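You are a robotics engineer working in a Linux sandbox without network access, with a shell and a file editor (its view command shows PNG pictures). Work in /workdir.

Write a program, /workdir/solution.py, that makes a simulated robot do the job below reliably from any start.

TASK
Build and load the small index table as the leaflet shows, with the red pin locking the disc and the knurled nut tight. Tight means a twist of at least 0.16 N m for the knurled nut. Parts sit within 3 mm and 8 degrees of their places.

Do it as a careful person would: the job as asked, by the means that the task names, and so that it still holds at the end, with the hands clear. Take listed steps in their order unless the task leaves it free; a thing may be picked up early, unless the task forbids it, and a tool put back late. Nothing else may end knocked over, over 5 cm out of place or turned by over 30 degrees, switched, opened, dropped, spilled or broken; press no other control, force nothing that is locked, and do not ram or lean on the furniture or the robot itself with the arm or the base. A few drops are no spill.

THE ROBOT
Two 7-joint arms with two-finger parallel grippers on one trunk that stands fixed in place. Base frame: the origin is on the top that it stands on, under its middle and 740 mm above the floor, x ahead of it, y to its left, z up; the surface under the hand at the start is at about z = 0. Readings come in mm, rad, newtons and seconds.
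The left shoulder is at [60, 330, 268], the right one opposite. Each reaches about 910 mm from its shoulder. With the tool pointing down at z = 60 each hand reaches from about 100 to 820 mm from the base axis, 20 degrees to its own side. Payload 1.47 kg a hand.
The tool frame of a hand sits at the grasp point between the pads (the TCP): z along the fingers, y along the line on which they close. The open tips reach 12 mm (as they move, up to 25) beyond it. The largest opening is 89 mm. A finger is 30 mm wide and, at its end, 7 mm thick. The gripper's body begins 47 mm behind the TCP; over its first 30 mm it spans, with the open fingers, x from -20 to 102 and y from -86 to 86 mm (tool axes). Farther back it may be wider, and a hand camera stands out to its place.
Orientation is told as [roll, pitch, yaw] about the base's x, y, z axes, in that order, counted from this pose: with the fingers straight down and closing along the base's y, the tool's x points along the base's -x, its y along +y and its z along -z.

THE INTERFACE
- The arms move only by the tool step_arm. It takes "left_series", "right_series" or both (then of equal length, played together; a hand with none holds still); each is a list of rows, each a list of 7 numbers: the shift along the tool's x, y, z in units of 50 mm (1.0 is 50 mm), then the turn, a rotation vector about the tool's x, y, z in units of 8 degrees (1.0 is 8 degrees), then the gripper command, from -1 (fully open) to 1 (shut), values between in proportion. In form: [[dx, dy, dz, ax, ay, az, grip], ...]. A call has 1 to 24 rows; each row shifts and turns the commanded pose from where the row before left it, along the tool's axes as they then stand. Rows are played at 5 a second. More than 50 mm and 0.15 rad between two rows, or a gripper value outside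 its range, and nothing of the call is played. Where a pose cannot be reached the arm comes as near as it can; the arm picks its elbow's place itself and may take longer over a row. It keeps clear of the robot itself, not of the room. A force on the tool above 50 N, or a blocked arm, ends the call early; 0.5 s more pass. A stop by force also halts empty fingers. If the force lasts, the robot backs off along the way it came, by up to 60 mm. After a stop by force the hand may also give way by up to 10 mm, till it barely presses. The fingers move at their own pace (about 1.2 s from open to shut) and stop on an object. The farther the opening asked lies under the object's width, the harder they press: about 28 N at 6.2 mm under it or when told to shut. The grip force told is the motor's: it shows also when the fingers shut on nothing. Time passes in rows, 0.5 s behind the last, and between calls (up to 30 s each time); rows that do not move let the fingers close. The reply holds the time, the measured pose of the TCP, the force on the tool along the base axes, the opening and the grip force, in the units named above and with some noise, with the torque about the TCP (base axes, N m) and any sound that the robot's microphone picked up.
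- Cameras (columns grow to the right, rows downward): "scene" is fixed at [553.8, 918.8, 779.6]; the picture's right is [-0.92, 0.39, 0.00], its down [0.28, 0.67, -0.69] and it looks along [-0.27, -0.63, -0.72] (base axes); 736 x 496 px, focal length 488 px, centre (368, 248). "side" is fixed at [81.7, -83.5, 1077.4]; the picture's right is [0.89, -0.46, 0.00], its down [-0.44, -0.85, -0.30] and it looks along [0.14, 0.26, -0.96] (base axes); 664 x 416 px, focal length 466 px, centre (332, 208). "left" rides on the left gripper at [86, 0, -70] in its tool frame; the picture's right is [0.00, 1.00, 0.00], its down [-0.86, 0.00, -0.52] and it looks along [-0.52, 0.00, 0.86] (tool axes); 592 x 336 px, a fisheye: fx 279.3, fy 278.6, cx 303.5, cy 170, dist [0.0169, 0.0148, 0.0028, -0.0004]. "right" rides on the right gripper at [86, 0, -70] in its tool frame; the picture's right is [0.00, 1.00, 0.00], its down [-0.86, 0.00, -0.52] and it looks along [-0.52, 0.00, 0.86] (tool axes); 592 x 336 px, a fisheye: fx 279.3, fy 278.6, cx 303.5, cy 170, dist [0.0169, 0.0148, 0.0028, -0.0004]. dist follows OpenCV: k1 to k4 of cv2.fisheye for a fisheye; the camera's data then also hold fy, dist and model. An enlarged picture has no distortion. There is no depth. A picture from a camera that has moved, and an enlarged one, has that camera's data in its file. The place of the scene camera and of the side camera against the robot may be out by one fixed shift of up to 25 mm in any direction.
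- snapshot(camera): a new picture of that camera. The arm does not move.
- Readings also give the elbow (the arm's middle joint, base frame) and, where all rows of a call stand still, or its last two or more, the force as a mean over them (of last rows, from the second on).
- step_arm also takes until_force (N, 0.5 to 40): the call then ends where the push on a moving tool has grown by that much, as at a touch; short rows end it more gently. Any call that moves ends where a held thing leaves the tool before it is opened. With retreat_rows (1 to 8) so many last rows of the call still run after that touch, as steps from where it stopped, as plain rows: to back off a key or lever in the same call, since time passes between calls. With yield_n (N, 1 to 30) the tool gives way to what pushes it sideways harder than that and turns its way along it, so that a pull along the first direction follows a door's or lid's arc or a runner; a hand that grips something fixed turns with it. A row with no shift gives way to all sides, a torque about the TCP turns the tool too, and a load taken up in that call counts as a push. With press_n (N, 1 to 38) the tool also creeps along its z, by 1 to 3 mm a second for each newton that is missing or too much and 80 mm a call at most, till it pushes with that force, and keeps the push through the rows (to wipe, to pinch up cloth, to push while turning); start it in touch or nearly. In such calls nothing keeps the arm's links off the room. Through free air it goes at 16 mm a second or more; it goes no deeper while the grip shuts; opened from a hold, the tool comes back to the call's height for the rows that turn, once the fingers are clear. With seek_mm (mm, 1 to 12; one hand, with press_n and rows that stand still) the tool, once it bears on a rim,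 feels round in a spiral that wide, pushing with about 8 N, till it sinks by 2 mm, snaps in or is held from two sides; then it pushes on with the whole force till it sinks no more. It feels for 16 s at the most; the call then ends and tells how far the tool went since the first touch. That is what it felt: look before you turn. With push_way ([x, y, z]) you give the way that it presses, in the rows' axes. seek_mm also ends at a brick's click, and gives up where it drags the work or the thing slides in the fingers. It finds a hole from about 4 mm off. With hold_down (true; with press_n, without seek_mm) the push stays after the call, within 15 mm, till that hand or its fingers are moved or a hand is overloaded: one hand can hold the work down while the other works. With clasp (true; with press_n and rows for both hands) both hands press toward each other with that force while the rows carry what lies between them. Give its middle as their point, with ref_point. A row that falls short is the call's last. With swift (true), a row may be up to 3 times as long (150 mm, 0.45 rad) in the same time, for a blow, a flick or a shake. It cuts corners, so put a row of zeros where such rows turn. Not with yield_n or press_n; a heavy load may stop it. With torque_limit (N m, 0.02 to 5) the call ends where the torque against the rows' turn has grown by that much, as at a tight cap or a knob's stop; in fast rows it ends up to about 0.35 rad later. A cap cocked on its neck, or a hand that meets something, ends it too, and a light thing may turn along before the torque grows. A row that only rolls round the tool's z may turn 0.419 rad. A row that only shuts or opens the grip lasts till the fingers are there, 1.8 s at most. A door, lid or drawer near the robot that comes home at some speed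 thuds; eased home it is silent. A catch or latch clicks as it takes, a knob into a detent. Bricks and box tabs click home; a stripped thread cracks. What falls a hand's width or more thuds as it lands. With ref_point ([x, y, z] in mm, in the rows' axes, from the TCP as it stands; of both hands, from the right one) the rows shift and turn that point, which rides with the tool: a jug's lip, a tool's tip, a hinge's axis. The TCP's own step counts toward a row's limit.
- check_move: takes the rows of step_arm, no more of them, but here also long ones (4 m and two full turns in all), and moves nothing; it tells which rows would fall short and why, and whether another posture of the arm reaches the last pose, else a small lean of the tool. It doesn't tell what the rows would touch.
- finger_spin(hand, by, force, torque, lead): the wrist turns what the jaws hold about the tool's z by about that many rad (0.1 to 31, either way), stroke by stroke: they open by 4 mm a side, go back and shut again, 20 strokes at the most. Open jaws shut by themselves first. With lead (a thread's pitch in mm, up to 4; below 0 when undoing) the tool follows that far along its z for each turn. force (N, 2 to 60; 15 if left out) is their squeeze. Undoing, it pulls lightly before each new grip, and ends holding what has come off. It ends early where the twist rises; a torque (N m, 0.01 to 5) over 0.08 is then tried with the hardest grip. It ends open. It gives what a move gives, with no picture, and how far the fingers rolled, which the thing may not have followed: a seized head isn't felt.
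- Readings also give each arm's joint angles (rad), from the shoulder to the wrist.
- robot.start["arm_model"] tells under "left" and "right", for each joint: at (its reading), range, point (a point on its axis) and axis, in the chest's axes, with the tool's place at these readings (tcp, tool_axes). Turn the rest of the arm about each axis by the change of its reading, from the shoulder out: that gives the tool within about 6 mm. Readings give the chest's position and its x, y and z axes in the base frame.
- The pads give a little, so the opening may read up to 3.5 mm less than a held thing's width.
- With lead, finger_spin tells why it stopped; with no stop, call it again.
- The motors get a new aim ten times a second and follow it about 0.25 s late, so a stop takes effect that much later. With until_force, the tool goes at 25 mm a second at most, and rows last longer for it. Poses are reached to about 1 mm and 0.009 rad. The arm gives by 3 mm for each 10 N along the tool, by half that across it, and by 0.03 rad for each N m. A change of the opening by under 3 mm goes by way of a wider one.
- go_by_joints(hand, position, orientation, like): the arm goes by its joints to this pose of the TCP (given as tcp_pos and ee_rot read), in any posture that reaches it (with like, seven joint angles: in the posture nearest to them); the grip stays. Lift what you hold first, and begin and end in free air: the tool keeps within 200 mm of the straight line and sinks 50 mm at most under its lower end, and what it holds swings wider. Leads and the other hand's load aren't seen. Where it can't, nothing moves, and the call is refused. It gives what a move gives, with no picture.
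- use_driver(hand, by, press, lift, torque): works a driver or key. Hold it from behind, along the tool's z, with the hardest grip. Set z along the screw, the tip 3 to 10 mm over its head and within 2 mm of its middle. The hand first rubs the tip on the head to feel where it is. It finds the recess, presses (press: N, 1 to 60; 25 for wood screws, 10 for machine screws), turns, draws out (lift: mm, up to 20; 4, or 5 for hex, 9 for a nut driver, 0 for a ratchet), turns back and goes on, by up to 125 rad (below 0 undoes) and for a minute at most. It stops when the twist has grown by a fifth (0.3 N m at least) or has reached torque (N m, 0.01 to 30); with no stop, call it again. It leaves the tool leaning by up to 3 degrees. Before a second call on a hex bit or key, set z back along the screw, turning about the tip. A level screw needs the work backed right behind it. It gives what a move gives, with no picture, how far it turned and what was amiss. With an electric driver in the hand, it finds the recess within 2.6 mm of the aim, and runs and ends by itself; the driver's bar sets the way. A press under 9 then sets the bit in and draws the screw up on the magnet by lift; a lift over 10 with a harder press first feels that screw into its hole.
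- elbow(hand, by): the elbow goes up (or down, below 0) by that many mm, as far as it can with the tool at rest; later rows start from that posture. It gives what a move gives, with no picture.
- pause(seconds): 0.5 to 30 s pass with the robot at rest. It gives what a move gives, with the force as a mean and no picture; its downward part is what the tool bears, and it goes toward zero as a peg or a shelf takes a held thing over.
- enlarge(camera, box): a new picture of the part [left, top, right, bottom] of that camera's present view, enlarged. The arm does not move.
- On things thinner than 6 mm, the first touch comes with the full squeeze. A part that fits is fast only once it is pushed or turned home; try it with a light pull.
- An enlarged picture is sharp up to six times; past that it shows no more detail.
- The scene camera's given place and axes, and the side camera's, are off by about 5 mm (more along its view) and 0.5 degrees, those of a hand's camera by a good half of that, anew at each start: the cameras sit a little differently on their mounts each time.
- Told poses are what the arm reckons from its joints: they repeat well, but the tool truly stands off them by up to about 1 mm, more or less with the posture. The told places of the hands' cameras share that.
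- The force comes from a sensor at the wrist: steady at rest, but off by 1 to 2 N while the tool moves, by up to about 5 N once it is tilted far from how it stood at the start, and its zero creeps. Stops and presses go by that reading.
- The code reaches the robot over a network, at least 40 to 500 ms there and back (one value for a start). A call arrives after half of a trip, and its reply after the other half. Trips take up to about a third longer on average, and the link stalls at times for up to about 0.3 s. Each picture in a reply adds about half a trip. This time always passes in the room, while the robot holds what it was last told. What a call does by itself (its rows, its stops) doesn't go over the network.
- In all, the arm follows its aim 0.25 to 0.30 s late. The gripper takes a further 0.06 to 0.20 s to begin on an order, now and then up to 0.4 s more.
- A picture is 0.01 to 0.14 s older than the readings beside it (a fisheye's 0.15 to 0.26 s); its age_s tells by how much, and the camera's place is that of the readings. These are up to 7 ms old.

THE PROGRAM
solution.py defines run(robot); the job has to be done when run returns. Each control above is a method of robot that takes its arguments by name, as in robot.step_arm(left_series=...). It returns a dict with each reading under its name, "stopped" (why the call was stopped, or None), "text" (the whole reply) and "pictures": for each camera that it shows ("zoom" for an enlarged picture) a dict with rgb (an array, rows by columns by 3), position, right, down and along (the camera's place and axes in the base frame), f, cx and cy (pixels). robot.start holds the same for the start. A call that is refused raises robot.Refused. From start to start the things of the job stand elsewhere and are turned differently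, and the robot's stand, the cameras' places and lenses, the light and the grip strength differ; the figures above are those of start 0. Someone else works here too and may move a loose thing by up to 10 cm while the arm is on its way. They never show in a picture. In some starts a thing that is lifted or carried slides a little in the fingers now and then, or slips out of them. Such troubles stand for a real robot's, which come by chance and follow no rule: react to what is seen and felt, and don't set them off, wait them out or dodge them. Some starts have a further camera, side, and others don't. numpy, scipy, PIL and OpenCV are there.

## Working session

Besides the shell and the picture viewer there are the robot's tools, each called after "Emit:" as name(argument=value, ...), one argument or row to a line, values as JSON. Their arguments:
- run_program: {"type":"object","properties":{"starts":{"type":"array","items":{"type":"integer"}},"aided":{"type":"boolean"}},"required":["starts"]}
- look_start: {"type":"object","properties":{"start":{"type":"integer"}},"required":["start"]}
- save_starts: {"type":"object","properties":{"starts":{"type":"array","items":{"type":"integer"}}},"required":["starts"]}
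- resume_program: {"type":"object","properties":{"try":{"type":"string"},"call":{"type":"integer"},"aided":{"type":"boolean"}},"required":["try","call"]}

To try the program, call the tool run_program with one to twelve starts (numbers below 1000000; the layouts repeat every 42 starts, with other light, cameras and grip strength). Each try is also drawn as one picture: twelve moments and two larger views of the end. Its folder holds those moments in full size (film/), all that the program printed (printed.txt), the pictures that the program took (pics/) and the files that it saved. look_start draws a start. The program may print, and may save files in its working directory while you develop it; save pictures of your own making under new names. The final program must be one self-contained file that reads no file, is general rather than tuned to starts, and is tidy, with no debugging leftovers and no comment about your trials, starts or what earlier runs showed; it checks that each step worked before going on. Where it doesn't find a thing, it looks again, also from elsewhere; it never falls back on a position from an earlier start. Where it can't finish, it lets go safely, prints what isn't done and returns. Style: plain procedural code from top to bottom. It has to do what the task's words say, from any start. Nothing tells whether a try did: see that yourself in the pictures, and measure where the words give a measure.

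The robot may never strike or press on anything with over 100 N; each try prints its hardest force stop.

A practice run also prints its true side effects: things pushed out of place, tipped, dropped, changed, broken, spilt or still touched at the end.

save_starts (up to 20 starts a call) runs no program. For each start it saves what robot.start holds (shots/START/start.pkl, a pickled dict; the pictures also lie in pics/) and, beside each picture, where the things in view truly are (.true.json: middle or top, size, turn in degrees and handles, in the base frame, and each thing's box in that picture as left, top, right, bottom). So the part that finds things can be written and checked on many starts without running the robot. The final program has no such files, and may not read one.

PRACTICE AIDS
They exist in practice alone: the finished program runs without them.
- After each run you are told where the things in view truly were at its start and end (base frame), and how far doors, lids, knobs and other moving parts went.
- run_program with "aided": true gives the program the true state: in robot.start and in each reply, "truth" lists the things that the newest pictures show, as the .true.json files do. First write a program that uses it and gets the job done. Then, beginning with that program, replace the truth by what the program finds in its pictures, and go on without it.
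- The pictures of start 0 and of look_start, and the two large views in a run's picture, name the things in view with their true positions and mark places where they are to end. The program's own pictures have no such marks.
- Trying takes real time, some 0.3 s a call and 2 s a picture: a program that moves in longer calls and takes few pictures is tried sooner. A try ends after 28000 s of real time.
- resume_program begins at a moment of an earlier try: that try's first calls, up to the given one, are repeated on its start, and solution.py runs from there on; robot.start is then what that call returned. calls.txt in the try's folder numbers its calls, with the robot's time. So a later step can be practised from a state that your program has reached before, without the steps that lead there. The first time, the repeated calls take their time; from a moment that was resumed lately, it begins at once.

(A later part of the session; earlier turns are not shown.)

```bash
cd /workdir && cat src/p3_see.py src/p3b_find.py src/p3c_room.py
```

```text
# ------------------------------------------------------------------ seeing

def outline(shapes, eye):
    """Points on the edges of a model that may show from the eye, and the edges' directions."""
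    points, ways = [s.points for s in shapes], [s.ways for s in shapes]
    for s in [s for s in shapes if s.flanks is not None]:
        toward, radius = eye[:2] - s.middle, s.half[0]
        for side in (-1, 1):
            t = np.arctan2(toward[1], toward[0]) + side * np.arccos(radius / max(radius, np.hypot(*toward)))
            points.append(s.flanks[:, None] * [0, 0, 1] + [*(s.middle + radius * np.array([np.cos(t), np.sin(t)])), 0])
            ways.append(0 * points[-1] + [0, 0, 1])
    return np.vstack(points), np.vstack(ways)


def blocked(shapes, points, eye, inset=0.4):
    """Which sight lines from the points to the eye pass through the solids."""
    ray = eye - points
    ray = np.where(abs(ray) < 1e-9, 1e-9, ray)
    hit = np.zeros(len(points), bool)
    for s in [s for s in shapes if s.solid]:
        a, b = (s.bottom + inset - points[:, 2]) / ray[:, 2], (s.top - inset - points[:, 2]) / ray[:, 2]
        enter, leave = np.maximum(np.minimum(a, b), 0), np.minimum(np.maximum(a, b), 1)
        offset, half = points[:, :2] - s.middle, s.half - inset
        if s.round:
            square, mixed = (ray[:, :2] ** 2).sum(1), (offset * ray[:, :2]).sum(1)
            root = np.sqrt(np.maximum(mixed ** 2 - square * ((offset ** 2).sum(1) - half[0] ** 2), 0))
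            a, b = (-mixed - root) / square, (-mixed + root) / square
        else:
            u, v = (-half - offset) / ray[:, :2], (half - offset) / ray[:, :2]
            a, b = np.minimum(u, v).max(1), np.maximum(u, v).min(1)
        hit |= np.minimum(leave, b) > np.maximum(enter, a)
    return hit


def project(view, points):
    local = carry(inverse(view.camera), points)
    return local[:, :2] / np.maximum(local[:, 2:], 1) * view.focal + view.centre


def unproject(view, pixels, height=0.0):
    rays = np.column_stack([(pixels - view.centre) / view.focal, np.ones(len(pixels))]) @ view.camera[:3, :3].T
    return view.camera[:3, 3] + rays * ((height - view.camera[2, 3]) / np.minimum(rays[:, 2:], -1e-3))


def sample(image, pixels):
    """The image's values at the pixels, which come in an array of any shape."""
    flat = np.clip(np.round(pixels).astype(int), 0, [image.shape[1] - 1, image.shape[0] - 1])
    return image[flat[..., 1], flat[..., 0]]


def in_frame(view, pixels, border=4):
    return (pixels > border).all(-1) & (pixels < np.array(view.image.shape[1::-1]) - 1 - border).all(-1)


def shown_edges(view, kind, place, screens=()):
    """The model's edge points that the view shows: in the room, in pixels, and their normals."""
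    eye = view.camera[:3, 3]
    local_eye = carry(inverse(place), eye)
    points, ways = outline(SHAPES[kind], local_eye)
    free = ~blocked(SHAPES[kind], points, local_eye)
    points, ways = carry(place, points[free]), ways[free] @ place[:3, :3].T
    free = np.ones(len(points), bool)
    for shapes, frame in screens:
        free &= ~blocked(shapes, carry(inverse(frame), points), carry(inverse(frame), eye), -0.3)
    points, ways = points[free], ways[free]
    pixels = project(view, points)
    along = project(view, points + 0.1 * ways) - pixels
    along /= np.maximum(np.linalg.norm(along, axis=1, keepdims=True), 1e-9)
    return points, pixels, np.column_stack([-along[:, 1], along[:, 0]])


def match_edges(view, kind, place, screens, span):
    """For each edge point in view: its place, how far off the picture has it, the way to there, its contrast."""
    points, pixels, normals = shown_edges(view, kind, place, screens)
    keep = in_frame(view, pixels)
    points, pixels, normals = points[keep], pixels[keep], normals[keep]
    if len(points) < 12:
        return np.zeros((0, 3)), np.zeros(0), np.zeros((0, 3)), np.zeros(0)
    scale = carry(inverse(view.camera), points)[:, 2] / view.focal
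    span = max(2.0, span / np.median(scale))
    steps = np.arange(-int(span) - 3, int(span) + 4)
    profile = 0
    for aside in (-1.5, 0, 1.5):
        line = pixels[:, None] + normals[:, None] * steps[:, None] + aside * (normals[:, ::-1] * [-1, 1])[:, None]
        line = line.astype(np.float32)
        profile = profile + cv2.remap(view.image, line[..., 0], line[..., 1], cv2.INTER_LINEAR,
                                      borderMode=cv2.BORDER_REPLICATE) / 3
    slope = np.linalg.norm(profile[:, 2:] - profile[:, :-2], axis=2) / 2
    before, here, after, steps = slope[:, :-2], slope[:, 1:-1], slope[:, 2:], steps[2:-2]
    merit = np.sqrt(here) * ((here >= before) & (here > after)) * np.exp(-(steps / span) ** 2)
    best = np.arange(len(points)), merit.argmax(1)
    peak = 0.5 * (before[best] - after[best]) / np.minimum(before[best] - 2 * here[best] + after[best], -1e-6)
    offsets = (steps[best[1]] + np.clip(peak, -1, 1)) * scale
    ways = np.column_stack([normals, -(normals * (pixels - view.centre)).sum(1) / view.focal])
    return points, offsets, ways @ view.camera[:3, :3].T, here[best] * (merit[best] > 0)


def twist_rows(points, ways, frame):
    """How a small shift and turn in the frame move the points along the ways."""
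    points, ways = carry(inverse(frame), points), ways @ frame[:3, :3]
    return np.hstack([ways, np.radians(np.cross(points, ways))])


def robust_step(rows, offsets, spread, drift, span):
    """The least-squares step, heeding outliers little, with the unknowns held within their spreads."""
    pull, step = 0.3 / np.asarray(spread, float) ** 2, np.zeros(rows.shape[1])
    for _ in range(6):
        weight = 1 / (1 + ((rows @ step - offsets) / (0.35 * span)) ** 2)
        step = np.linalg.solve(rows.T @ (rows * weight[:, None]) + np.diag(pull),
                               rows.T @ (weight * offsets) - pull * drift)
    return step


def twisted(frame, step):
    return frame @ pose(step[:3], turn(*step[3:])) @ inverse(frame)


def fit(view, kind, place, spread, screens=(), spans=(2.5, 1.8, 1.2, 0.8, 0.6, 0.5), frame=None):
    """Moves the model onto the picture's edges; gives its pose and the share of its edges found.

    spread tells how far it may shift along and turn about the frame's axes (the room's, if none)."""
    frame = pose(place[:3, 3]) if frame is None else frame
    drift = np.zeros(6)
    for span in spans:
        points, offsets, ways, contrast = match_edges(view, kind, place, screens, span)
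        good = contrast > 1.5
        if good.sum() < 10:
            return place, 0.0
        step = robust_step(twist_rows(points[good], ways[good], frame), offsets[good], spread, drift, span)
        place, drift = twisted(frame, step) @ place, drift + step
    return place, support(view, kind, place, screens)


def support(view, kind, place, screens=()):
    points, offsets, _, contrast = match_edges(view, kind, place, screens, 0.6)
    if not len(points):
        return 0.0
    tolerance = max(0.7, 1.1 * apart(view.camera, place) / view.focal)
    return float(np.mean((abs(offsets) < tolerance) * np.clip((contrast - 0.7) / 2.0, 0, 1)))


def colour_masks(view):
    """Sorts the pixels by their colour as measured against the green of the bench."""
    logs = np.log(view.image + 4)
    tint = np.dstack([logs[..., 0] - logs[..., 1], logs[..., 2] - logs[..., 1], logs[..., 1]])
    few = tint[::4, ::4].reshape(-1, 3)
    green = few[(few[:, 0] < -0.16) & (few[:, 1] < -0.05) & (few[:, 1] > -0.42) & (few[:, 2] > 3.7)]
    bench = np.median(green, axis=0) if len(green) > 200 else np.array([-0.3, -0.24, 4.8])
    red, blue, light = np.moveaxis(tint - bench, 2, 0)
    plain = (red > 0.12) & (red < 0.42) & (blue > -0.04) & (blue < 0.32)
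    return dict(bench=(red < 0.12) & (red > -0.3) & (abs(blue) < 0.13) & (light > -0.75) & (light < 0.6),
                white=plain & (light > -0.1), grey=plain & (light > -0.65),
                dark=(red > 0.05) & (red < 0.42) & (abs(blue - 0.1) < 0.25) & (light < -0.15),
                yellow=(red > 0.3) & (red < 0.85) & (blue < -0.35), blue=(blue > 0.35) & (red < 0.15), red=red > 0.85)


def edge_maps(view):
    """Where the picture has edges, one map for each of eight directions."""
    dx, dy = (cv2.Sobel(view.image, cv2.CV_32F, *order, scale=0.125) for order in ((1, 0), (0, 1)))
    xx, yy, xy = (dx * dx).sum(2), (dy * dy).sum(2), (dx * dy).sum(2)
    angle, slope = 0.5 * np.arctan2(2 * xy, xx - yy), np.sqrt(xx + yy)
    rows, columns = np.indices(slope.shape, np.float32)
    for side in (-1, 1):
        beside = cv2.remap(np.sqrt(xx + yy), columns + side * np.cos(angle), rows + side * np.sin(angle),
                           cv2.INTER_LINEAR)
        slope = slope * (slope >= beside)
    strength = np.clip((slope - 1) / 4, 0, 1)
    maps = [strength * np.clip(np.cos(2 * (angle - k * np.pi / 8)) * 2.5 - 1.2, 0, 1) for k in range(8)]
    return np.array([cv2.GaussianBlur(cv2.dilate(m.astype(np.float32), np.ones((3, 3))), (0, 0), 0.7) for m in maps])


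def likely_places(view, maps, seeds, kind, rests, period, spot, floors=None):
    """Slides the model's edges over the seed pixels; gives the poses that match, the best first."""
    found = []
    floors = np.zeros(seeds.shape, int) if floors is None else floors
    patches = ndimage.label(seeds, np.ones((3, 3)))[0][::2, ::2]
    rows, columns = np.nonzero(patches)
    groups = (patches[rows, columns] * 100 + rows // 50 * 10 + columns // 50) * 1000 + floors[2 * rows, 2 * columns]
    size = maps.shape[1:]
    for group, rest in itertools.product(np.unique(groups), rests):
        pixels = 2 * np.column_stack([columns, rows])[groups == group]
        if len(pixels) < 4:
            continue
        floor, mark = group % 1000, carry(rest, spot)
        anchor = unproject(view, pixels.mean(0)[None], floor + mark[2])[0]
        for yaw in np.arange(0, max(period, 1), 6 if RADIUS[kind] > 40 else 10):
            place = level(anchor[0], anchor[1], floor, yaw) @ shifted(rest, -mark[0], -mark[1])
            _, edge, normals = shown_edges(view, kind, place)
            way = np.round(np.arctan2(normals[:, 1], normals[:, 0]) * 8 / np.pi).astype(int) % 8
            at = np.round(edge - pixels.mean(0)).astype(int) @ [1, size[1]] + way * size[0] * size[1]
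            scores = maps.take((pixels @ [1, size[1]])[:, None] + at, mode="clip").mean(1)
            if scores.max() > 0.3:
                there = unproject(view, pixels[None, scores.argmax()], floor + mark[2])[0]
                found.append((scores.max(), shifted(place, *(there - anchor))))
    return [place for _, place in sorted(found, key=lambda entry: -entry[0])]


def by_spot(kind, places, spots, each):
    """Sorts poses into a few lists, one for each spot, keeping their order."""
    heaps = []
    for place in places:
        heap = next((h for h in heaps if np.linalg.norm((middle(kind, h[0]) - middle(kind, place))[:2]) < 9), None)
        if heap is None and len(heaps) < spots:
            heaps.append([place])
        elif heap is not None and len(heap) < each:
            heap.append(place)
    return heaps


def rim_pixels(view, kind, place, gap):
    """Pixels just outside the model's silhouette."""
    corners = cv2.convexHull(project(view, carry(place, HULL[kind])).astype(np.float32))[:, 0]
    lengths = np.r_[0, np.cumsum(np.linalg.norm(np.roll(corners, -1, 0) - corners, axis=1))]
    along = np.linspace(0, lengths[-1], 40, endpoint=False)
    rim = np.column_stack([np.interp(along, lengths[:-1], corners[:, k], period=lengths[-1]) for k in (0, 1)])
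    outward = rim - corners.mean(0)
    return rim + outward / np.linalg.norm(outward, axis=1, keepdims=True) * gap


def on_bench(view, kind, place, spans, screens=()):
    """Fits a thing that can only slide and turn on the bench."""
    return fit(view, kind, place, [8, 8, 0.01, 0.01, 0.01, 8], screens, spans, pose(middle(kind, place)))


def detect(view, kinds):
    """The things of these kinds that lie in the view, as (score, kind, pose)."""
    masks, maps = colour_masks(view), edge_maps(view)
    pixel = view.camera[2, 3] / view.focal
    inland = ndimage.distance_transform_edt(~masks["bench"]) * pixel
    spans = np.array([3, 2.2, 1.6, 1.2, 1.0]) * pixel
    found = []
    for model, rest, period, marks in RESTS:
        kind = {"socket": "base", "wheel": "disc"}.get(model, model)
        if kind not in kinds:
            continue
        colour, spot = marks[0]
        seeds = masks[colour] & (inland < (55 if model == "socket" else RADIUS[model] + 5))
        for (place,) in by_spot(model, likely_places(view, maps, seeds, model, [rest], period, spot), 8, 1):
            place, score = on_bench(view, model, place, spans)
            if score < 0.5 or not sample(masks[colour], project(view, carry(place, [spot])))[0]:
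                continue
            near = np.array(list(itertools.product((-1, 0, 1), repeat=2))) * 1.5 / pixel
            wrong = sum(not sample(masks[c], project(view, carry(place, [p])) + near).any() for c, p in marks)
            if kind != model:
                offset, yaws = (SOCKET, range(0, 360, 90)) if kind == "base" else ((0, 0), range(0, 90, 6))
                turned = [place @ level(0, 0, 0, yaw) @ level(-offset[0], -offset[1]) for yaw in yaws]
                place, score = max((on_bench(view, kind, t, np.r_[6, 5, 4, spans]) for t in turned),
                                   key=lambda result: result[1])
            rim = rim_pixels(view, kind, place, 4 / pixel)
            inside = in_frame(view, rim)
            if inside.mean() > (0.3 if kind != model else 0.8):
                free = sample(masks["bench"] | masks["yellow"], rim[inside]).mean()
                score *= min(1, 0.45 + 0.65 * free) * (0.8 + 0.2 * inside.mean()) * 0.8 ** wrong
                found.append((score, kind, place))
    return [entry for entry in found if entry[0] > 0.5]


def best_guesses(found):
    """Keeps, of several readings of one thing, the best."""
    kept = []
    for score, kind, place in sorted(found, key=lambda entry: (entry[1] not in ("base", "disc"), -entry[0])):
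        here = middle(kind, place)[:2]
        if all(np.linalg.norm(here - middle(k, p)[:2]) > 0.55 * (RADIUS[kind] + RADIUS[k]) for _, k, p in kept):
            kept.append((score, kind, place))
    return sorted(kept, key=lambda entry: -entry[0])



def known_share(view, kind, place, others):
    """How many of the model's edges in this pose lie on edges of other things."""
    points, pixels, normals = shown_edges(view, kind, place)
    known, scale = np.zeros(len(points), bool), apart(view.camera, place) / view.focal
    for other in [t for t in others if apart(t.place, place) < RADIUS[t.kind] + 100]:
        _, theirs, across = shown_edges(view, other.kind, other.place)
        gap = (pixels[:, None] - theirs) * scale
        known |= ((abs((gap * across).sum(2)) < 2) & (np.linalg.norm(gap, axis=2) < 5) & (abs(normals @ across.T) > 0.9)).any(1)
    return known.mean()


def any_way_up(view, kind, guesses, screens, spans=(3.5, 2.5, 1.8, 1.2, 0.8, 0.6, 0.5)):
    """Fits freely from each guess; gives the poses and scores, first those that explain most of the picture."""
    fits = [fit(view, kind, guess, [6, 6, 3, 6, 6, 6], screens, spans, pose(middle(kind, guess))) for guess in guesses]
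    return sorted(fits, key=lambda result: (0.65 - result[1]) * np.sqrt(len(shown_edges(view, kind, result[0])[0])))


def detect_fallen(view, kind, others, strangers):
    """Spots where a part may lie in any attitude, also on other things, each with the likely poses there."""
    pixel, fingers = view.camera[2, 3] / view.focal, [finger_screen(view.tool, FULL_OPEN)]
    floors = relief(view, [([s for s in SHAPES[t.kind] if s.half.min() > 12], t.place) for t in others])
    ground = unproject(view, np.indices(floors.shape)[::-1].reshape(2, -1).T)
    free = (floors > 0) | (sample(strangers, ground[:, :2] - MAP_CORNER) == 0).reshape(floors.shape)
    tinted = ndimage.binary_opening(colour_masks(view)[COLOUR[kind]] & free & ~silhouettes(view, fingers), iterations=2)
    seeds = grown(tinted.astype(np.uint8), int((16 if kind == "sensor" else 7) / pixel))
    places = likely_places(view, edge_maps(view), seeds, kind, attitudes(kind), 360, MIDDLE[kind], floors)
    spots = []
    for guesses in by_spot(kind, places, 14, 12):
        fits = any_way_up(view, kind, guesses, fingers, np.array([5, 3.5, 2.5, 1.8, 1.2, 1.0]) * pixel)
        place, score = fits[0]
        score -= max(0.0, known_share(view, kind, place, others) - 0.25)
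        if score > 0.5 and sample(tinted, project(view, carry(place, HULL[kind]))).mean() > 0.12:
            spots.append((score, [place for place, _ in fits[:6]]))
    return [guesses for _, guesses in sorted(spots, key=lambda spot: -spot[0])[:4]]

# ------------------------------------------------------------------ the room round the gripper

MAP_CORNER, MAP_SIZE = np.array([-140.0, -800.0]), (1900, 1000)
MARGINS = (1, 3, 6, 12)
TRUNK = [rod(108, 0, 60), rod(90, 0, 100), box(200, 58, 0, 126, -27), rod(128, 0, 14, 60, 330), rod(128, 0, 14, 60, -330)]
POLES = [rod(96, 0, 330, 60, 330), rod(96, 0, 330, 60, -330), rod(44, 0, 500, -5)]
STATURE = 65


def gripper_shapes(opening):
    """The gripper as groups of solids in the tool's frame: fingers, palm, camera, wrist."""
    tip, groups = finger_reach(opening), [[], [], [], []]
    for side in (-1, 1):
        for group, thickness, near, far in ((0, 7, 0, 6), (0, 14.5, 6, 44), (1, 32, 44, 60)):
            groups[group].append(box(30, thickness, tip - far, tip - near, 0, side * (opening + thickness) / 2, ""))
    groups[1] += [box(36, max(opening + 84, 144), -100, min(tip - 60, -47), edges=""),
                  box(50, 90, -77, -46.5, 4.5, edges=""), box(20, 90, -77, -60, 35, edges=""), box(80, 100, -150, -77, edges="")]
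    groups[2].append(box(43, 44, -110, -68, 91.5, edges=""))
    groups[3].append(rod(96, -290, -150, edges=""))
    return groups


@functools.lru_cache(maxsize=None)
def gripper_points(opening):
    return [hull_points(shapes, spacing) for shapes, spacing in zip(gripper_shapes(opening), (6, 11, 9, 20))]


def finger_screen(tool, opening):
    groups = gripper_shapes(opening)
    return groups[0] + groups[1][:2], tool


def raise_to(heights, cells, top):
    """Raises the map to this height within the outline of the cells."""
    corners = cv2.convexHull(np.round(cells).astype(np.int32))
    np.maximum(heights, cv2.fillConvexPoly(np.zeros_like(heights), corners, int(round(top))), out=heights)


def stamp(heights, shapes, place):
    for s in [s for s in shapes if s.solid]:
        points = carry(place, hull_points([s], 3.0 if s.half[0] < 30 else 12.0))
        raise_to(heights, points[:, :2] - MAP_CORNER, points[:, 2].max())


def grown(image, radius):
    return cv2.dilate(image, cv2.getStructuringElement(cv2.MORPH_ELLIPSE, (2 * radius + 1,) * 2))


def relief(view, bodies):
    """For each pixel, the height of the top of the highest solid that covers it."""
    heights = np.zeros(view.image.shape[:2], np.int16)
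    for shapes, place in bodies:
        for s in [s for s in shapes if s.solid]:
            points = carry(place, hull_points([s], max(6.0, s.half[0] / 4)))
            if carry(inverse(view.camera), points)[:, 2].min() > 15:
                raise_to(heights, project(view, points), points[:, 2].max())
    return heights


def silhouettes(view, bodies):
    return grown(relief(view, bodies), 6) > 0


def tape_cells(yellow):
    """The band of cells that the line of yellow tape runs in."""
    rows, columns = np.indices(yellow.shape)
    lines = [np.round(rows + slope * columns).astype(int) + 100 for slope in np.linspace(-0.12, 0.12, 25)]
    counts = [ndimage.uniform_filter1d(np.bincount(line[yellow], minlength=1) * 1.0, 7) for line in lines]
    best = int(np.argmax([count.max() for count in counts]))
    return (abs(lines[best] - counts[best].argmax()) < 8) & (counts[best].max() > 100)


def map_strangers(views, things):
    """A height map of what stands on the bench besides the parts: other work, leaflets, the wall."""
    rows, columns = np.indices((MAP_SIZE[0] // 2, MAP_SIZE[1] // 2))
    cells = np.column_stack([2 * columns.ravel() + MAP_CORNER[0], 2 * rows.ravel() + MAP_CORNER[1], 0 * rows.ravel()])
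    bench, yellow, excused, covered = (np.zeros(rows.shape, bool) for _ in range(4))
    for view in views:
        masks, pixels = colour_masks(view), project(view, cells).reshape(*rows.shape, 2)
        shown = in_frame(view, pixels) & ~sample(silhouettes(view, [finger_screen(view.tool, FULL_OPEN)]), pixels)
        known = silhouettes(view, [(SHAPES[t.kind], t.place) for t in things] + [(TRUNK + POLES, np.eye(4))])
        for total, mask in ((bench, masks["bench"]), (yellow, masks["yellow"]), (excused, known)):
            total |= shown & sample(mask, pixels)
        covered |= shown
    bench |= tape_cells(yellow) & ndimage.binary_dilation(yellow, iterations=2)
    strange = ndimage.binary_opening(covered & ~bench & ~excused, iterations=2)
    heights = np.where(ndimage.binary_fill_holes(strange), STATURE, 0)
    bare = np.where(ndimage.binary_opening(bench, iterations=3), columns, 0)
    wall = np.percentile(bare.max(1)[bare.max(1) > 300], 75)
    foot = np.where(columns < wall - 30, bare, 0).max(1)
    foot = ndimage.minimum_filter1d(np.where((foot > 260) & (foot < wall - 45), foot, wall), 5)[:, None]
    heights = np.where(columns > foot, np.minimum(14 + 3.7 * (columns - foot), 300), heights)
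    heights[columns > wall] = 600
    heights = grown(cv2.resize(heights.astype(np.int16), MAP_SIZE[::-1], interpolation=cv2.INTER_NEAREST), 2)
    stamp(heights, TRUNK, np.eye(4))
    return heights


def clear_strangers(job, thing):
    """Takes a part off the map of strangers, where it stands if the first survey did not know it."""
    patches = ndimage.label(job.strangers == STATURE)[0]
    own = patches == sample(patches, middle(thing.kind, thing.place)[:2] - MAP_CORNER)
    if own.sum() < 4 * (RADIUS[thing.kind] + 15) ** 2:
        job.strangers[own] = 0


def map_room(job, without=None):
    """Renews the height maps, one for each margin that the gripper may keep."""
    heights = job.strangers.copy()
    for thing in [t for t in job.things if t is not without]:
        stamp(heights, SHAPES[thing.kind], thing.place)
    job.heights = np.dstack([grown(heights, margin) for margin in MARGINS])


def heights_under(job, points):
    return sample(job.heights, points[:, :2] - MAP_CORNER)


def wrist_place(hand, tool):
    """Where the arm's wrist joint stands for this pose of the tool."""
    flange = tool[:3, 3] - 247 * tool[:3, 2]
    outward = np.cross(tool[:3, 2], turn(z=heading(flange - SHOULDER[hand]))[:, 1])
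    return flange - 76 * outward / max(np.linalg.norm(outward), 1e-6)


BALL = 55 * np.array([v for v in itertools.product((-1, 0, 1), repeat=3) if any(v)]) / 1.4


def crowding(job, hand, tool, opening):
    """A cost for how near the gripper comes to other things; infinite where it would touch."""
    groups = [carry(tool, points) for points in gripper_points(opening)] + [wrist_place(hand, tool) + BALL]
    cost = 0.0
    for points, room, prices in zip(groups, (0, 0.5, 1, 1, 1), [(4, 1.5, 0.4)] + [(6, 3, 1)] * 4):
        hit = (points[:, 2:] - room * np.array(MARGINS) + 0.6 < heights_under(job, points)).any(0)
        cost += np.inf if hit[0] else max([0] + [price for price, near in zip(prices, hit[1:]) if near])
    points = np.vstack(groups[:4])
    gap = min(np.linalg.norm(points[:, :2] - s.middle, axis=1).min() - s.half[0] for s in POLES)
    return cost + (np.inf if gap < 0 else max(0.0, 30 - gap) / 10)


def headroom(job, hand, tool, opening, load=None):
    """How much higher the tool has to be for the gripper and its load to pass over everything."""
    points = np.vstack(gripper_points(opening) + ([] if load is None else [load]))
    points = np.vstack([carry(tool, points), wrist_place(hand, tool) + BALL])
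    return max(0.0, float((heights_under(job, points)[:, -1] + 22 - points[:, 2]).max()))
```

```bash
cd /workdir && cat src/p4_move.py src/p5_look.py
```

```text
# ------------------------------------------------------------------ moving

def told_pose(reply, hand):
    axes = Rotation.from_euler("xyz", reply[hand + "_ee_rot"]).as_matrix() @ DOWN
    return pose(reply[hand + "_tcp_pos"], axes)


def note(job, hand, reply):
    """Keeps the commanded pose in step with the arm; tells whether it got where it was sent."""
    job.reply = reply
    told, aim = told_pose(reply, hand), job.aim[hand]
    arrived = not reply["stopped"] and apart(told, aim) < 4 and angle_between(told, aim) < 2
    job.aim[hand] = blend(aim, told, 0.4) if arrived else told
    return arrived


def blend(a, b, share):
    step = Rotation.from_matrix(a[:3, :3].T @ b[:3, :3]).as_rotvec(degrees=True)
    return pose(a[:3, 3] + share * (b[:3, 3] - a[:3, 3]), a[:3, :3] @ turn(*step * share))


def rows_through(start, poses, grip, step=40.0, swing=7.5):
    """Rows for step_arm through these poses, and the pose that each row ends in."""
    rows, ends = [], [start]
    for goal in poses:
        begin = ends[-1]
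        count = int(max(apart(begin, goal) / step, angle_between(begin, goal) / swing)) + 1
        for k in range(1, count + 1):
            ends.append(blend(begin, goal, k / count))
            change = inverse(ends[-2]) @ ends[-1]
            spin = Rotation.from_matrix(change[:3, :3]).as_rotvec(degrees=True)
            rows.append([float(v) for v in (*change[:3, 3] / 50, *spin / 8, grip)])
    return rows, ends[1:]


def move(job, hand, poses, step=40.0, **guard):
    """Moves through the poses and comes to rest; False where the arm stopped or fell short."""
    rows, ends = rows_through(job.aim[hand], list(poses) + [poses[-1]] * 2, job.grip[hand], step)
    for first in range(0, len(rows), 24):
        reply = job.robot.step_arm(**{hand + "_series": rows[first:first + 24]}, **guard)
        job.aim[hand] = ends[first:first + 24][-1]
        if first + 24 < len(rows) and not reply["stopped"] and apart(told_pose(reply, hand), job.aim[hand]) < 4:
            continue
        if not note(job, hand, reply):
            return False
    return True


def stand(job, hand, rows=2, **options):
    """Plays rows that stand still, for the fingers to move or the tool to press."""
    job.reply = job.robot.step_arm(**{hand + "_series": [[0.0] * 6 + [job.grip[hand]]] * rows}, **options)
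    if options:
        job.aim[hand] = told_pose(job.reply, hand)
    return job.reply


def set_fingers(job, hand, opening):
    job.opening[hand], job.grip[hand] = opening, grip_command(opening)
    return stand(job, hand)[hand + "_width"]


def open_wide(job, hand):
    """Has the fingers open fully during the next move."""
    job.opening[hand], job.grip[hand] = FULL_OPEN, -1.0


def park_pose(hand):
    return from_polar(hand, [380, 75 * SIDE[hand], 330, 180, 0, 0])


def park_by_joints(job, hand):
    """Brings an arm that stands in free air to its side, in its natural posture."""
    goal = park_pose(hand)
    angles = Rotation.from_matrix(goal[:3, :3] @ DOWN).as_euler("xyz")
    try:
        job.reply = job.robot.go_by_joints(hand=hand, position=goal[:3, 3].tolist(), orientation=angles.tolist(),
                                           like=PARK_JOINTS)
        job.aim[hand] = told_pose(job.reply, hand)
    except job.robot.Refused:
        travel(job, hand, goal)


def sweep(hand, start, goal):
    """Poses from start to goal round the shoulder, without the wrist passing its stop."""
    a, b = polar(hand, start), polar(hand, goal)
    wide_a, wide_b = a.copy(), b.copy()
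    if abs(a[3] - b[3]) > 15 or abs(a[1] - b[1]) > 15 or abs(a[5] - b[5]) > 8:
        wide_a[0], wide_b[0] = np.clip([a[0], b[0]], 260, 420 if abs(a[1] - b[1]) > 15 else 700)
    poses = [start]
    for u, v in ((a, wide_a), (wide_a, wide_b), (wide_b, b)):
        d = v - u
        length = np.linalg.norm([d[0], np.radians(d[1]) * max(u[0], v[0]), d[2]])
        count = int(np.ceil(max(length / 28, np.hypot(d[1] + d[3], d[5]) / 7, abs(d[4]) / 7) - 1e-6))
        poses += [from_polar(hand, u + d * k / count) for k in range(1, count + 1)]
    return poses


def travel(job, hand, goal, load=None):
    """Goes to the goal, or to as far above it as is safe, passing over whatever stands in the way."""
    poses = sweep(hand, job.aim[hand], goal)
    floor = np.array([p[2, 3] + headroom(job, hand, p, job.opening[hand], load) for p in poses])
    index = np.arange(len(poses))
    heights = (ndimage.maximum_filter1d(floor, 3) - 25 * abs(index[:, None] - index)).max(1)
    path = [shifted(p, z=min(h, 450) - p[2, 3]) for p, h in zip([*poses, goal], [*heights, floor[-1]])]
    return move(job, hand, path, 40 if load is None else 30)


def use(job, hand):
    """Gets the other arm out of this one's way."""
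    other = HANDS[1 - HANDS.index(hand)]
    if apart(job.aim[other], park_pose(other)) > 20:
        park(job, other)
    job.hand = hand


def park(job, hand):
    travel(job, hand, park_pose(hand))
    if job.aim[hand][2, 3] > 250:
        park_by_joints(job, hand)


def reach_cost(hand, tool):
    """A cost for how near the arm is to the ends of its reach and of its wrist's turn."""
    _, bearing, _, wrist, _, tilt = polar(hand, tool)
    span, wrist = np.linalg.norm(wrist_place(hand, tool) - SHOULDER[hand]), min(wrist, 360 - wrist)
    other = np.linalg.norm(carry(tool, [(0, 0, -90), (0, 0, -250)])[:, :2] - SHOULDER[hand][:2] * [1, -1], axis=1).min()
    if not 105 < span < 643 or wrist < 14 or abs(bearing) > 150 or abs(tilt) > 81 or other < 125:
        return np.inf
    return max(0, 190 - other) / 8 + max(0, span - 560) / 40 + max(0, 190 - span) / 25 + max(0, 135 - span) / 5 + max(0, 60 - wrist) / 25


def reachable(job, hand, tool, opening, above=60):
    """Asks the robot whether the arm can come to this pose from above."""
    use(job, hand)
    start = job.aim[hand]
    poses = sweep(hand, shifted(start, z=max(0, 120 - start[2, 3])), shifted(tool, z=above))
    poses = [poses[k] for k in np.unique(np.linspace(0, len(poses) - 1, 22).round().astype(int))]
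    rows, _ = rows_through(start, poses + [tool], grip_command(opening), 1e6, 1e6)
    try:
        return "every row is in reach" in job.robot.check_move(**{hand + "_series": rows})["text"]
    except job.robot.Refused:
        return False


def photo(job, hand, box):
    """An enlarged picture from a hand camera, with the tool's pose at that moment."""
    picture = job.robot.enlarge(camera=hand, box=[int(v) for v in box])["pictures"]["zoom"]
    u, _, v = np.linalg.svd(np.column_stack([picture["right"], picture["down"], picture["along"]]))
    told = pose(picture["position"], u @ v)
    return SimpleNamespace(
        hand=hand, tool=told @ inverse(MOUNT), camera=told @ inverse(MOUNT) @ job.mount[hand],
        image=cv2.GaussianBlur(np.asarray(picture["rgb"], np.float32), (0, 0), 0.8),
        focal=float(picture["f"]), centre=np.array([picture["cx"], picture["cy"]]) - 0.5)


def photo_of(job, hand, points, margin):
    """An enlarged picture that holds these points with a margin round each."""
    rays = carry(inverse(job.aim[hand] @ job.mount[hand]), points)
    distance = np.linalg.norm(rays, axis=1)
    across = np.maximum(np.hypot(rays[:, 0], rays[:, 1]), 1e-6)
    pixels = rays[:, :2] * (280 * np.arctan2(across, rays[:, 2]) / across)[:, None] + [303.5, 170]
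    room = 280 * np.arctan(margin / distance)[:, None]
    low, high = (pixels - room).min(0), (pixels + room).max(0)
    size = int(np.clip((high - low).max(), 100, 300))
    corner = np.clip((low + high - size) / 2, 0, [592 - size, 336 - size]).astype(int)
    return photo(job, hand, [*corner, *corner + size])


# ------------------------------------------------------------------ looking round

def overhead(point, height, yaw, tilt=20):
    """The tool's pose that has its camera this high over the point."""
    axes = tool_axes(yaw, tilt)
    return pose(np.array([point[0], point[1], height]) - axes @ MOUNT[:3, 3], axes)


def survey(job, shift=0.0):
    """Yields pictures of the whole bench from above."""
    for hand, stations in (("right", (-470, -215)), ("left", (790, 540, 290, 40))):
        use(job, hand)
        open_wide(job, hand)
        for y in stations:
            travel(job, hand, overhead((340 - abs(shift) / 2, y + shift), 500, -90 * SIDE[hand]))
            for left in (112, 275):
                yield photo(job, hand, (left, 0, left + 220, 220))


def new_thing(kind, place, lost=False):
    """A part on the bench. It counts as fallen while it does not lie there the way that parts are laid out."""
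    return SimpleNamespace(kind=kind, place=place, seat=None, relays=0, lost=lost, fallen=False)


def is_level(thing):
    return min(lean(thing.place), abs(lean(thing.place) - lean(LAID[thing.kind]))) < 0.1


def lay(thing, place, tolerance=7):
    """Notes where a thing lies, making it level where it is all but level."""
    kind = thing.kind
    if kind in TWO_SIDED and lean(place) > 135:
        place = place @ pose(2 * MIDDLE[kind], turn(x=180))
    thing.place, thing.lost, thing.fallen = place, False, True
    for rest in (UPRIGHT, LAID[kind]):
        if abs(lean(place) - lean(rest)) < tolerance:
            centre, flat = middle(kind, place), level(0, 0, 0, heading(place[:3, :3] @ rest[0, :3])) @ rest
            thing.fallen = bool(centre[2] > middle(kind, flat)[2] + 5)
            thing.place = shifted(flat, *(centre - middle(kind, flat)) * [1, 1, thing.fallen])


def take_stock(job, views):
    """Lists the things that the survey shows and maps everything else on the bench."""
    for view in views:
        view.camera = view.tool @ job.mount[view.hand]
    job.things = []
    for _, kind, place in best_guesses([entry for view in views for entry in detect(view, COUNT)]):
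        if sum(t.kind == kind for t in job.things) < COUNT[kind]:
            job.things.append(new_thing(kind, place))
    job.strangers = map_strangers(views, job.things)
    map_room(job)


def viewpoints(job, hand, point, heights_and_wrists):
    """Goes to each pose over the point that the arm can reach, and yields there."""
    bearing = heading(point - SHOULDER[hand])
    for height, wrist, tilt, aside in heights_and_wrists:
        tool = overhead(point, height, bearing + wrist, tilt)
        tool = tool @ pose(((tilt - 20) * height / 160, aside, 0))
        if (reach_cost(hand, tool) < 2.5 and headroom(job, hand, tool, FULL_OPEN) < 60
                and reachable(job, hand, tool, FULL_OPEN, 0) and travel(job, hand, tool)):
            yield


def calibrate(job, hand):
    """Finds how the hand's camera truly sits, from several views of the largest thing in easy reach."""
    radii = [np.linalg.norm(t.place[:2, 3] - SHOULDER[hand][:2]) for t in job.things]
    near = [(RADIUS[t.kind] - max(0, r - 560) - max(0, 220 - r), k) for k, (t, r) in enumerate(zip(job.things, radii))
            if r < 720 and RADIUS[t.kind] > 20]
    if not near:
        return
    thing, views = job.things[max(near)[1]], []
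    low, centre = max(170, 2.1 * RADIUS[thing.kind]), middle(thing.kind, thing.place) * [1, 1, 0]
    plan = [(low, 65, 0, 0), (low + 60, 115, 15, 70), (low, 160, 0, 0), (low + 60, 205, 15, -70), (low, 250, 0, 0),
            (low, 295, 0, 0)]
    for _ in viewpoints(job, hand, centre, plan):
        views.append(photo_of(job, hand, [centre], RADIUS[thing.kind] + 12))
    seen = [on_bench(view, thing.kind, thing.place, (9, 7, 5, 4, 3, 2, 1.5)) for view in views]
    views = [view for view, (_, score) in zip(views, seen) if score > 0.5]
    if len(views) < 2:
        return
    spread = np.r_[3, 3, 3, 0.4, 0.4, 0.4, 10, 10, 0.1, 0.01, 0.01, 3, [0.5, 0.5, 0.5, 0.1, 0.1, 0.1] * len(views)]
    total, start = np.zeros(len(spread)), thing.place
    starts = [place for place, score in seen if score > 0.5]
    for k, span in enumerate((1.5, 2, 1.5, 1.2, 1.0, 0.8, 0.8)):
        job.mount[hand] = MOUNT @ pose(total[:3], turn(*total[3:6]))
        thing.place = twisted(pose(centre), total[6:12]) @ start
        rows, offsets = [], []
        for n, view in enumerate(views):
            own = slice(12 + 6 * n, 18 + 6 * n)
            view.camera = view.tool @ pose(total[own][:3], turn(*total[own][3:])) @ job.mount[hand]
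            matched = thing.place if k else starts[n]
            points, offset, ways, contrast = match_edges(view, thing.kind, matched,
                                                         [finger_screen(view.tool, FULL_OPEN)], span)
            offset = offset + ((points - carry(thing.place @ inverse(matched), points)) * ways).sum(1)
            block = np.zeros((len(points), len(spread)))
            block[:, :6], block[:, own] = -twist_rows(points, ways, view.camera), -twist_rows(points, ways, view.tool)
            block[:, 6:12] = twist_rows(points, ways, pose(centre))
            rows.append(block[contrast > 1.5])
            offsets.append(offset[contrast > 1.5])
        total += robust_step(np.vstack(rows), np.concatenate(offsets), spread, total, span)
    job.mount[hand] = MOUNT @ pose(total[:3], turn(*total[3:6]))


def views_over(job, thing):
    """Yields wide pictures of the place where the thing was, from one side after another."""
    point, height = middle(thing.kind, thing.place), 480 if RADIUS[thing.kind] > 60 else 360
    for hand in sorted(HANDS, key=lambda h: abs(np.linalg.norm(point[:2] - SHOULDER[h][:2]) - 380)):
        open_wide(job, hand)
        for _ in viewpoints(job, hand, point, [(height, wrist, 20, 0) for wrist in (180, 70, 290, 120, 240)]):
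            yield photo(job, hand, (188, 0, 418, 230))


def sightings(job, view, thing, others):
    """Yields, for each spot of the view where the thing may lie, its likely poses."""
    if not thing.fallen or thing.kind == "disc":
        yield from ([place] for _, _, place in best_guesses(detect(view, [thing.kind]))
                    if known_share(view, thing.kind, place, others) < 0.5)
    yield from detect_fallen(view, thing.kind, others, job.strangers)


def look_again(job, thing):
    """Looks for a thing round the place where it was, then all over the bench; True if it is found."""
    kind, others = thing.kind, [t for t in job.things if t is not thing]
    map_room(job)
    for view in itertools.chain(itertools.islice(views_over(job, thing), 2), survey(job, 60), survey(job, -60)):
        for guesses in sightings(job, view, thing, others):
            zoom = photo_of(job, view.hand, [middle(kind, guesses[0])], RADIUS[kind] + 12)
            place, score = any_way_up(zoom, kind, guesses, [finger_screen(zoom.tool, FULL_OPEN)])[0]
            if score - max(0.0, known_share(zoom, kind, place, others) - 0.25) > 0.75:
                lay(thing, place)
                clear_strangers(job, thing)
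                return True
    return False


def find_base_again(job):
    """Looks for the base anew, and takes what is fitted on it along."""
    base, job.base_in_doubt = job.fitted["base"], False
    for view in itertools.islice(views_over(job, base), 2):
        for change in [place @ inverse(base.place) for score, _, place in best_guesses(detect(view, ["base"])) if score > 0.7]:
            for thing in job.fitted.values():
                thing.place = change @ thing.place
            return


def look_at(job, hand, tool, point, radius, load=None, also=()):
    """Hovers near this pose of the tool, backing off so that the camera looks steeply on the point."""
    ahead = turn(z=polar(hand, tool)[[1, 3]].sum()) @ [-1, 0, 0]
    lens = tool[:3, :3] @ MOUNT[:3, 3]
    tool = shifted(tool, z=max(0, point[2] + max(95, 2.2 * radius) - tool[2, 3] - lens[2]))
    for back in (50, 25, 0):
        there = shifted(tool, *-ahead * np.clip(lens @ ahead - 36, 0, back))
        there = shifted(there, z=headroom(job, hand, there, job.opening[hand], load))
        x, _, z = carry(inverse(there), point) - MOUNT[:3, 3]
        if not back or -x > 0.8 * radius and reach_cost(hand, there) < 4 and reachable(job, hand, there, job.opening[hand], 0):
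            break
    if not travel(job, hand, there, load):
        return None
    return photo_of(job, hand, [point, *(carry(job.aim[hand], p) for p in also)], radius)


def screens_for(job, view, thing):
    """What may hide the thing in this view: the fingers and the things round it."""
    near = [t for t in job.things if t is not thing and t is not job.held
            and np.linalg.norm(middle(t.kind, t.place) - view.camera[:3, 3]) < 320]
    return [finger_screen(view.tool, job.opening[view.hand])] + [(SHAPES[t.kind], t.place) for t in near]


def best_fit(view, kind, places, spread, screens, frame, enough):
    """Fits from one first guess after another, until a fit is good enough."""
    best = places[0], 0.0
    for place in places:
        best = max(best, fit(view, kind, place, spread, screens, frame=frame), key=lambda result: result[1])
        if best[1] > enough:
            break
    return best


def around(place, steps=(4, 8)):
    return [place] + [shifted(place, r * np.cos(t), r * np.sin(t)) for r in steps for t in np.arange(6) * np.pi / 3]
```

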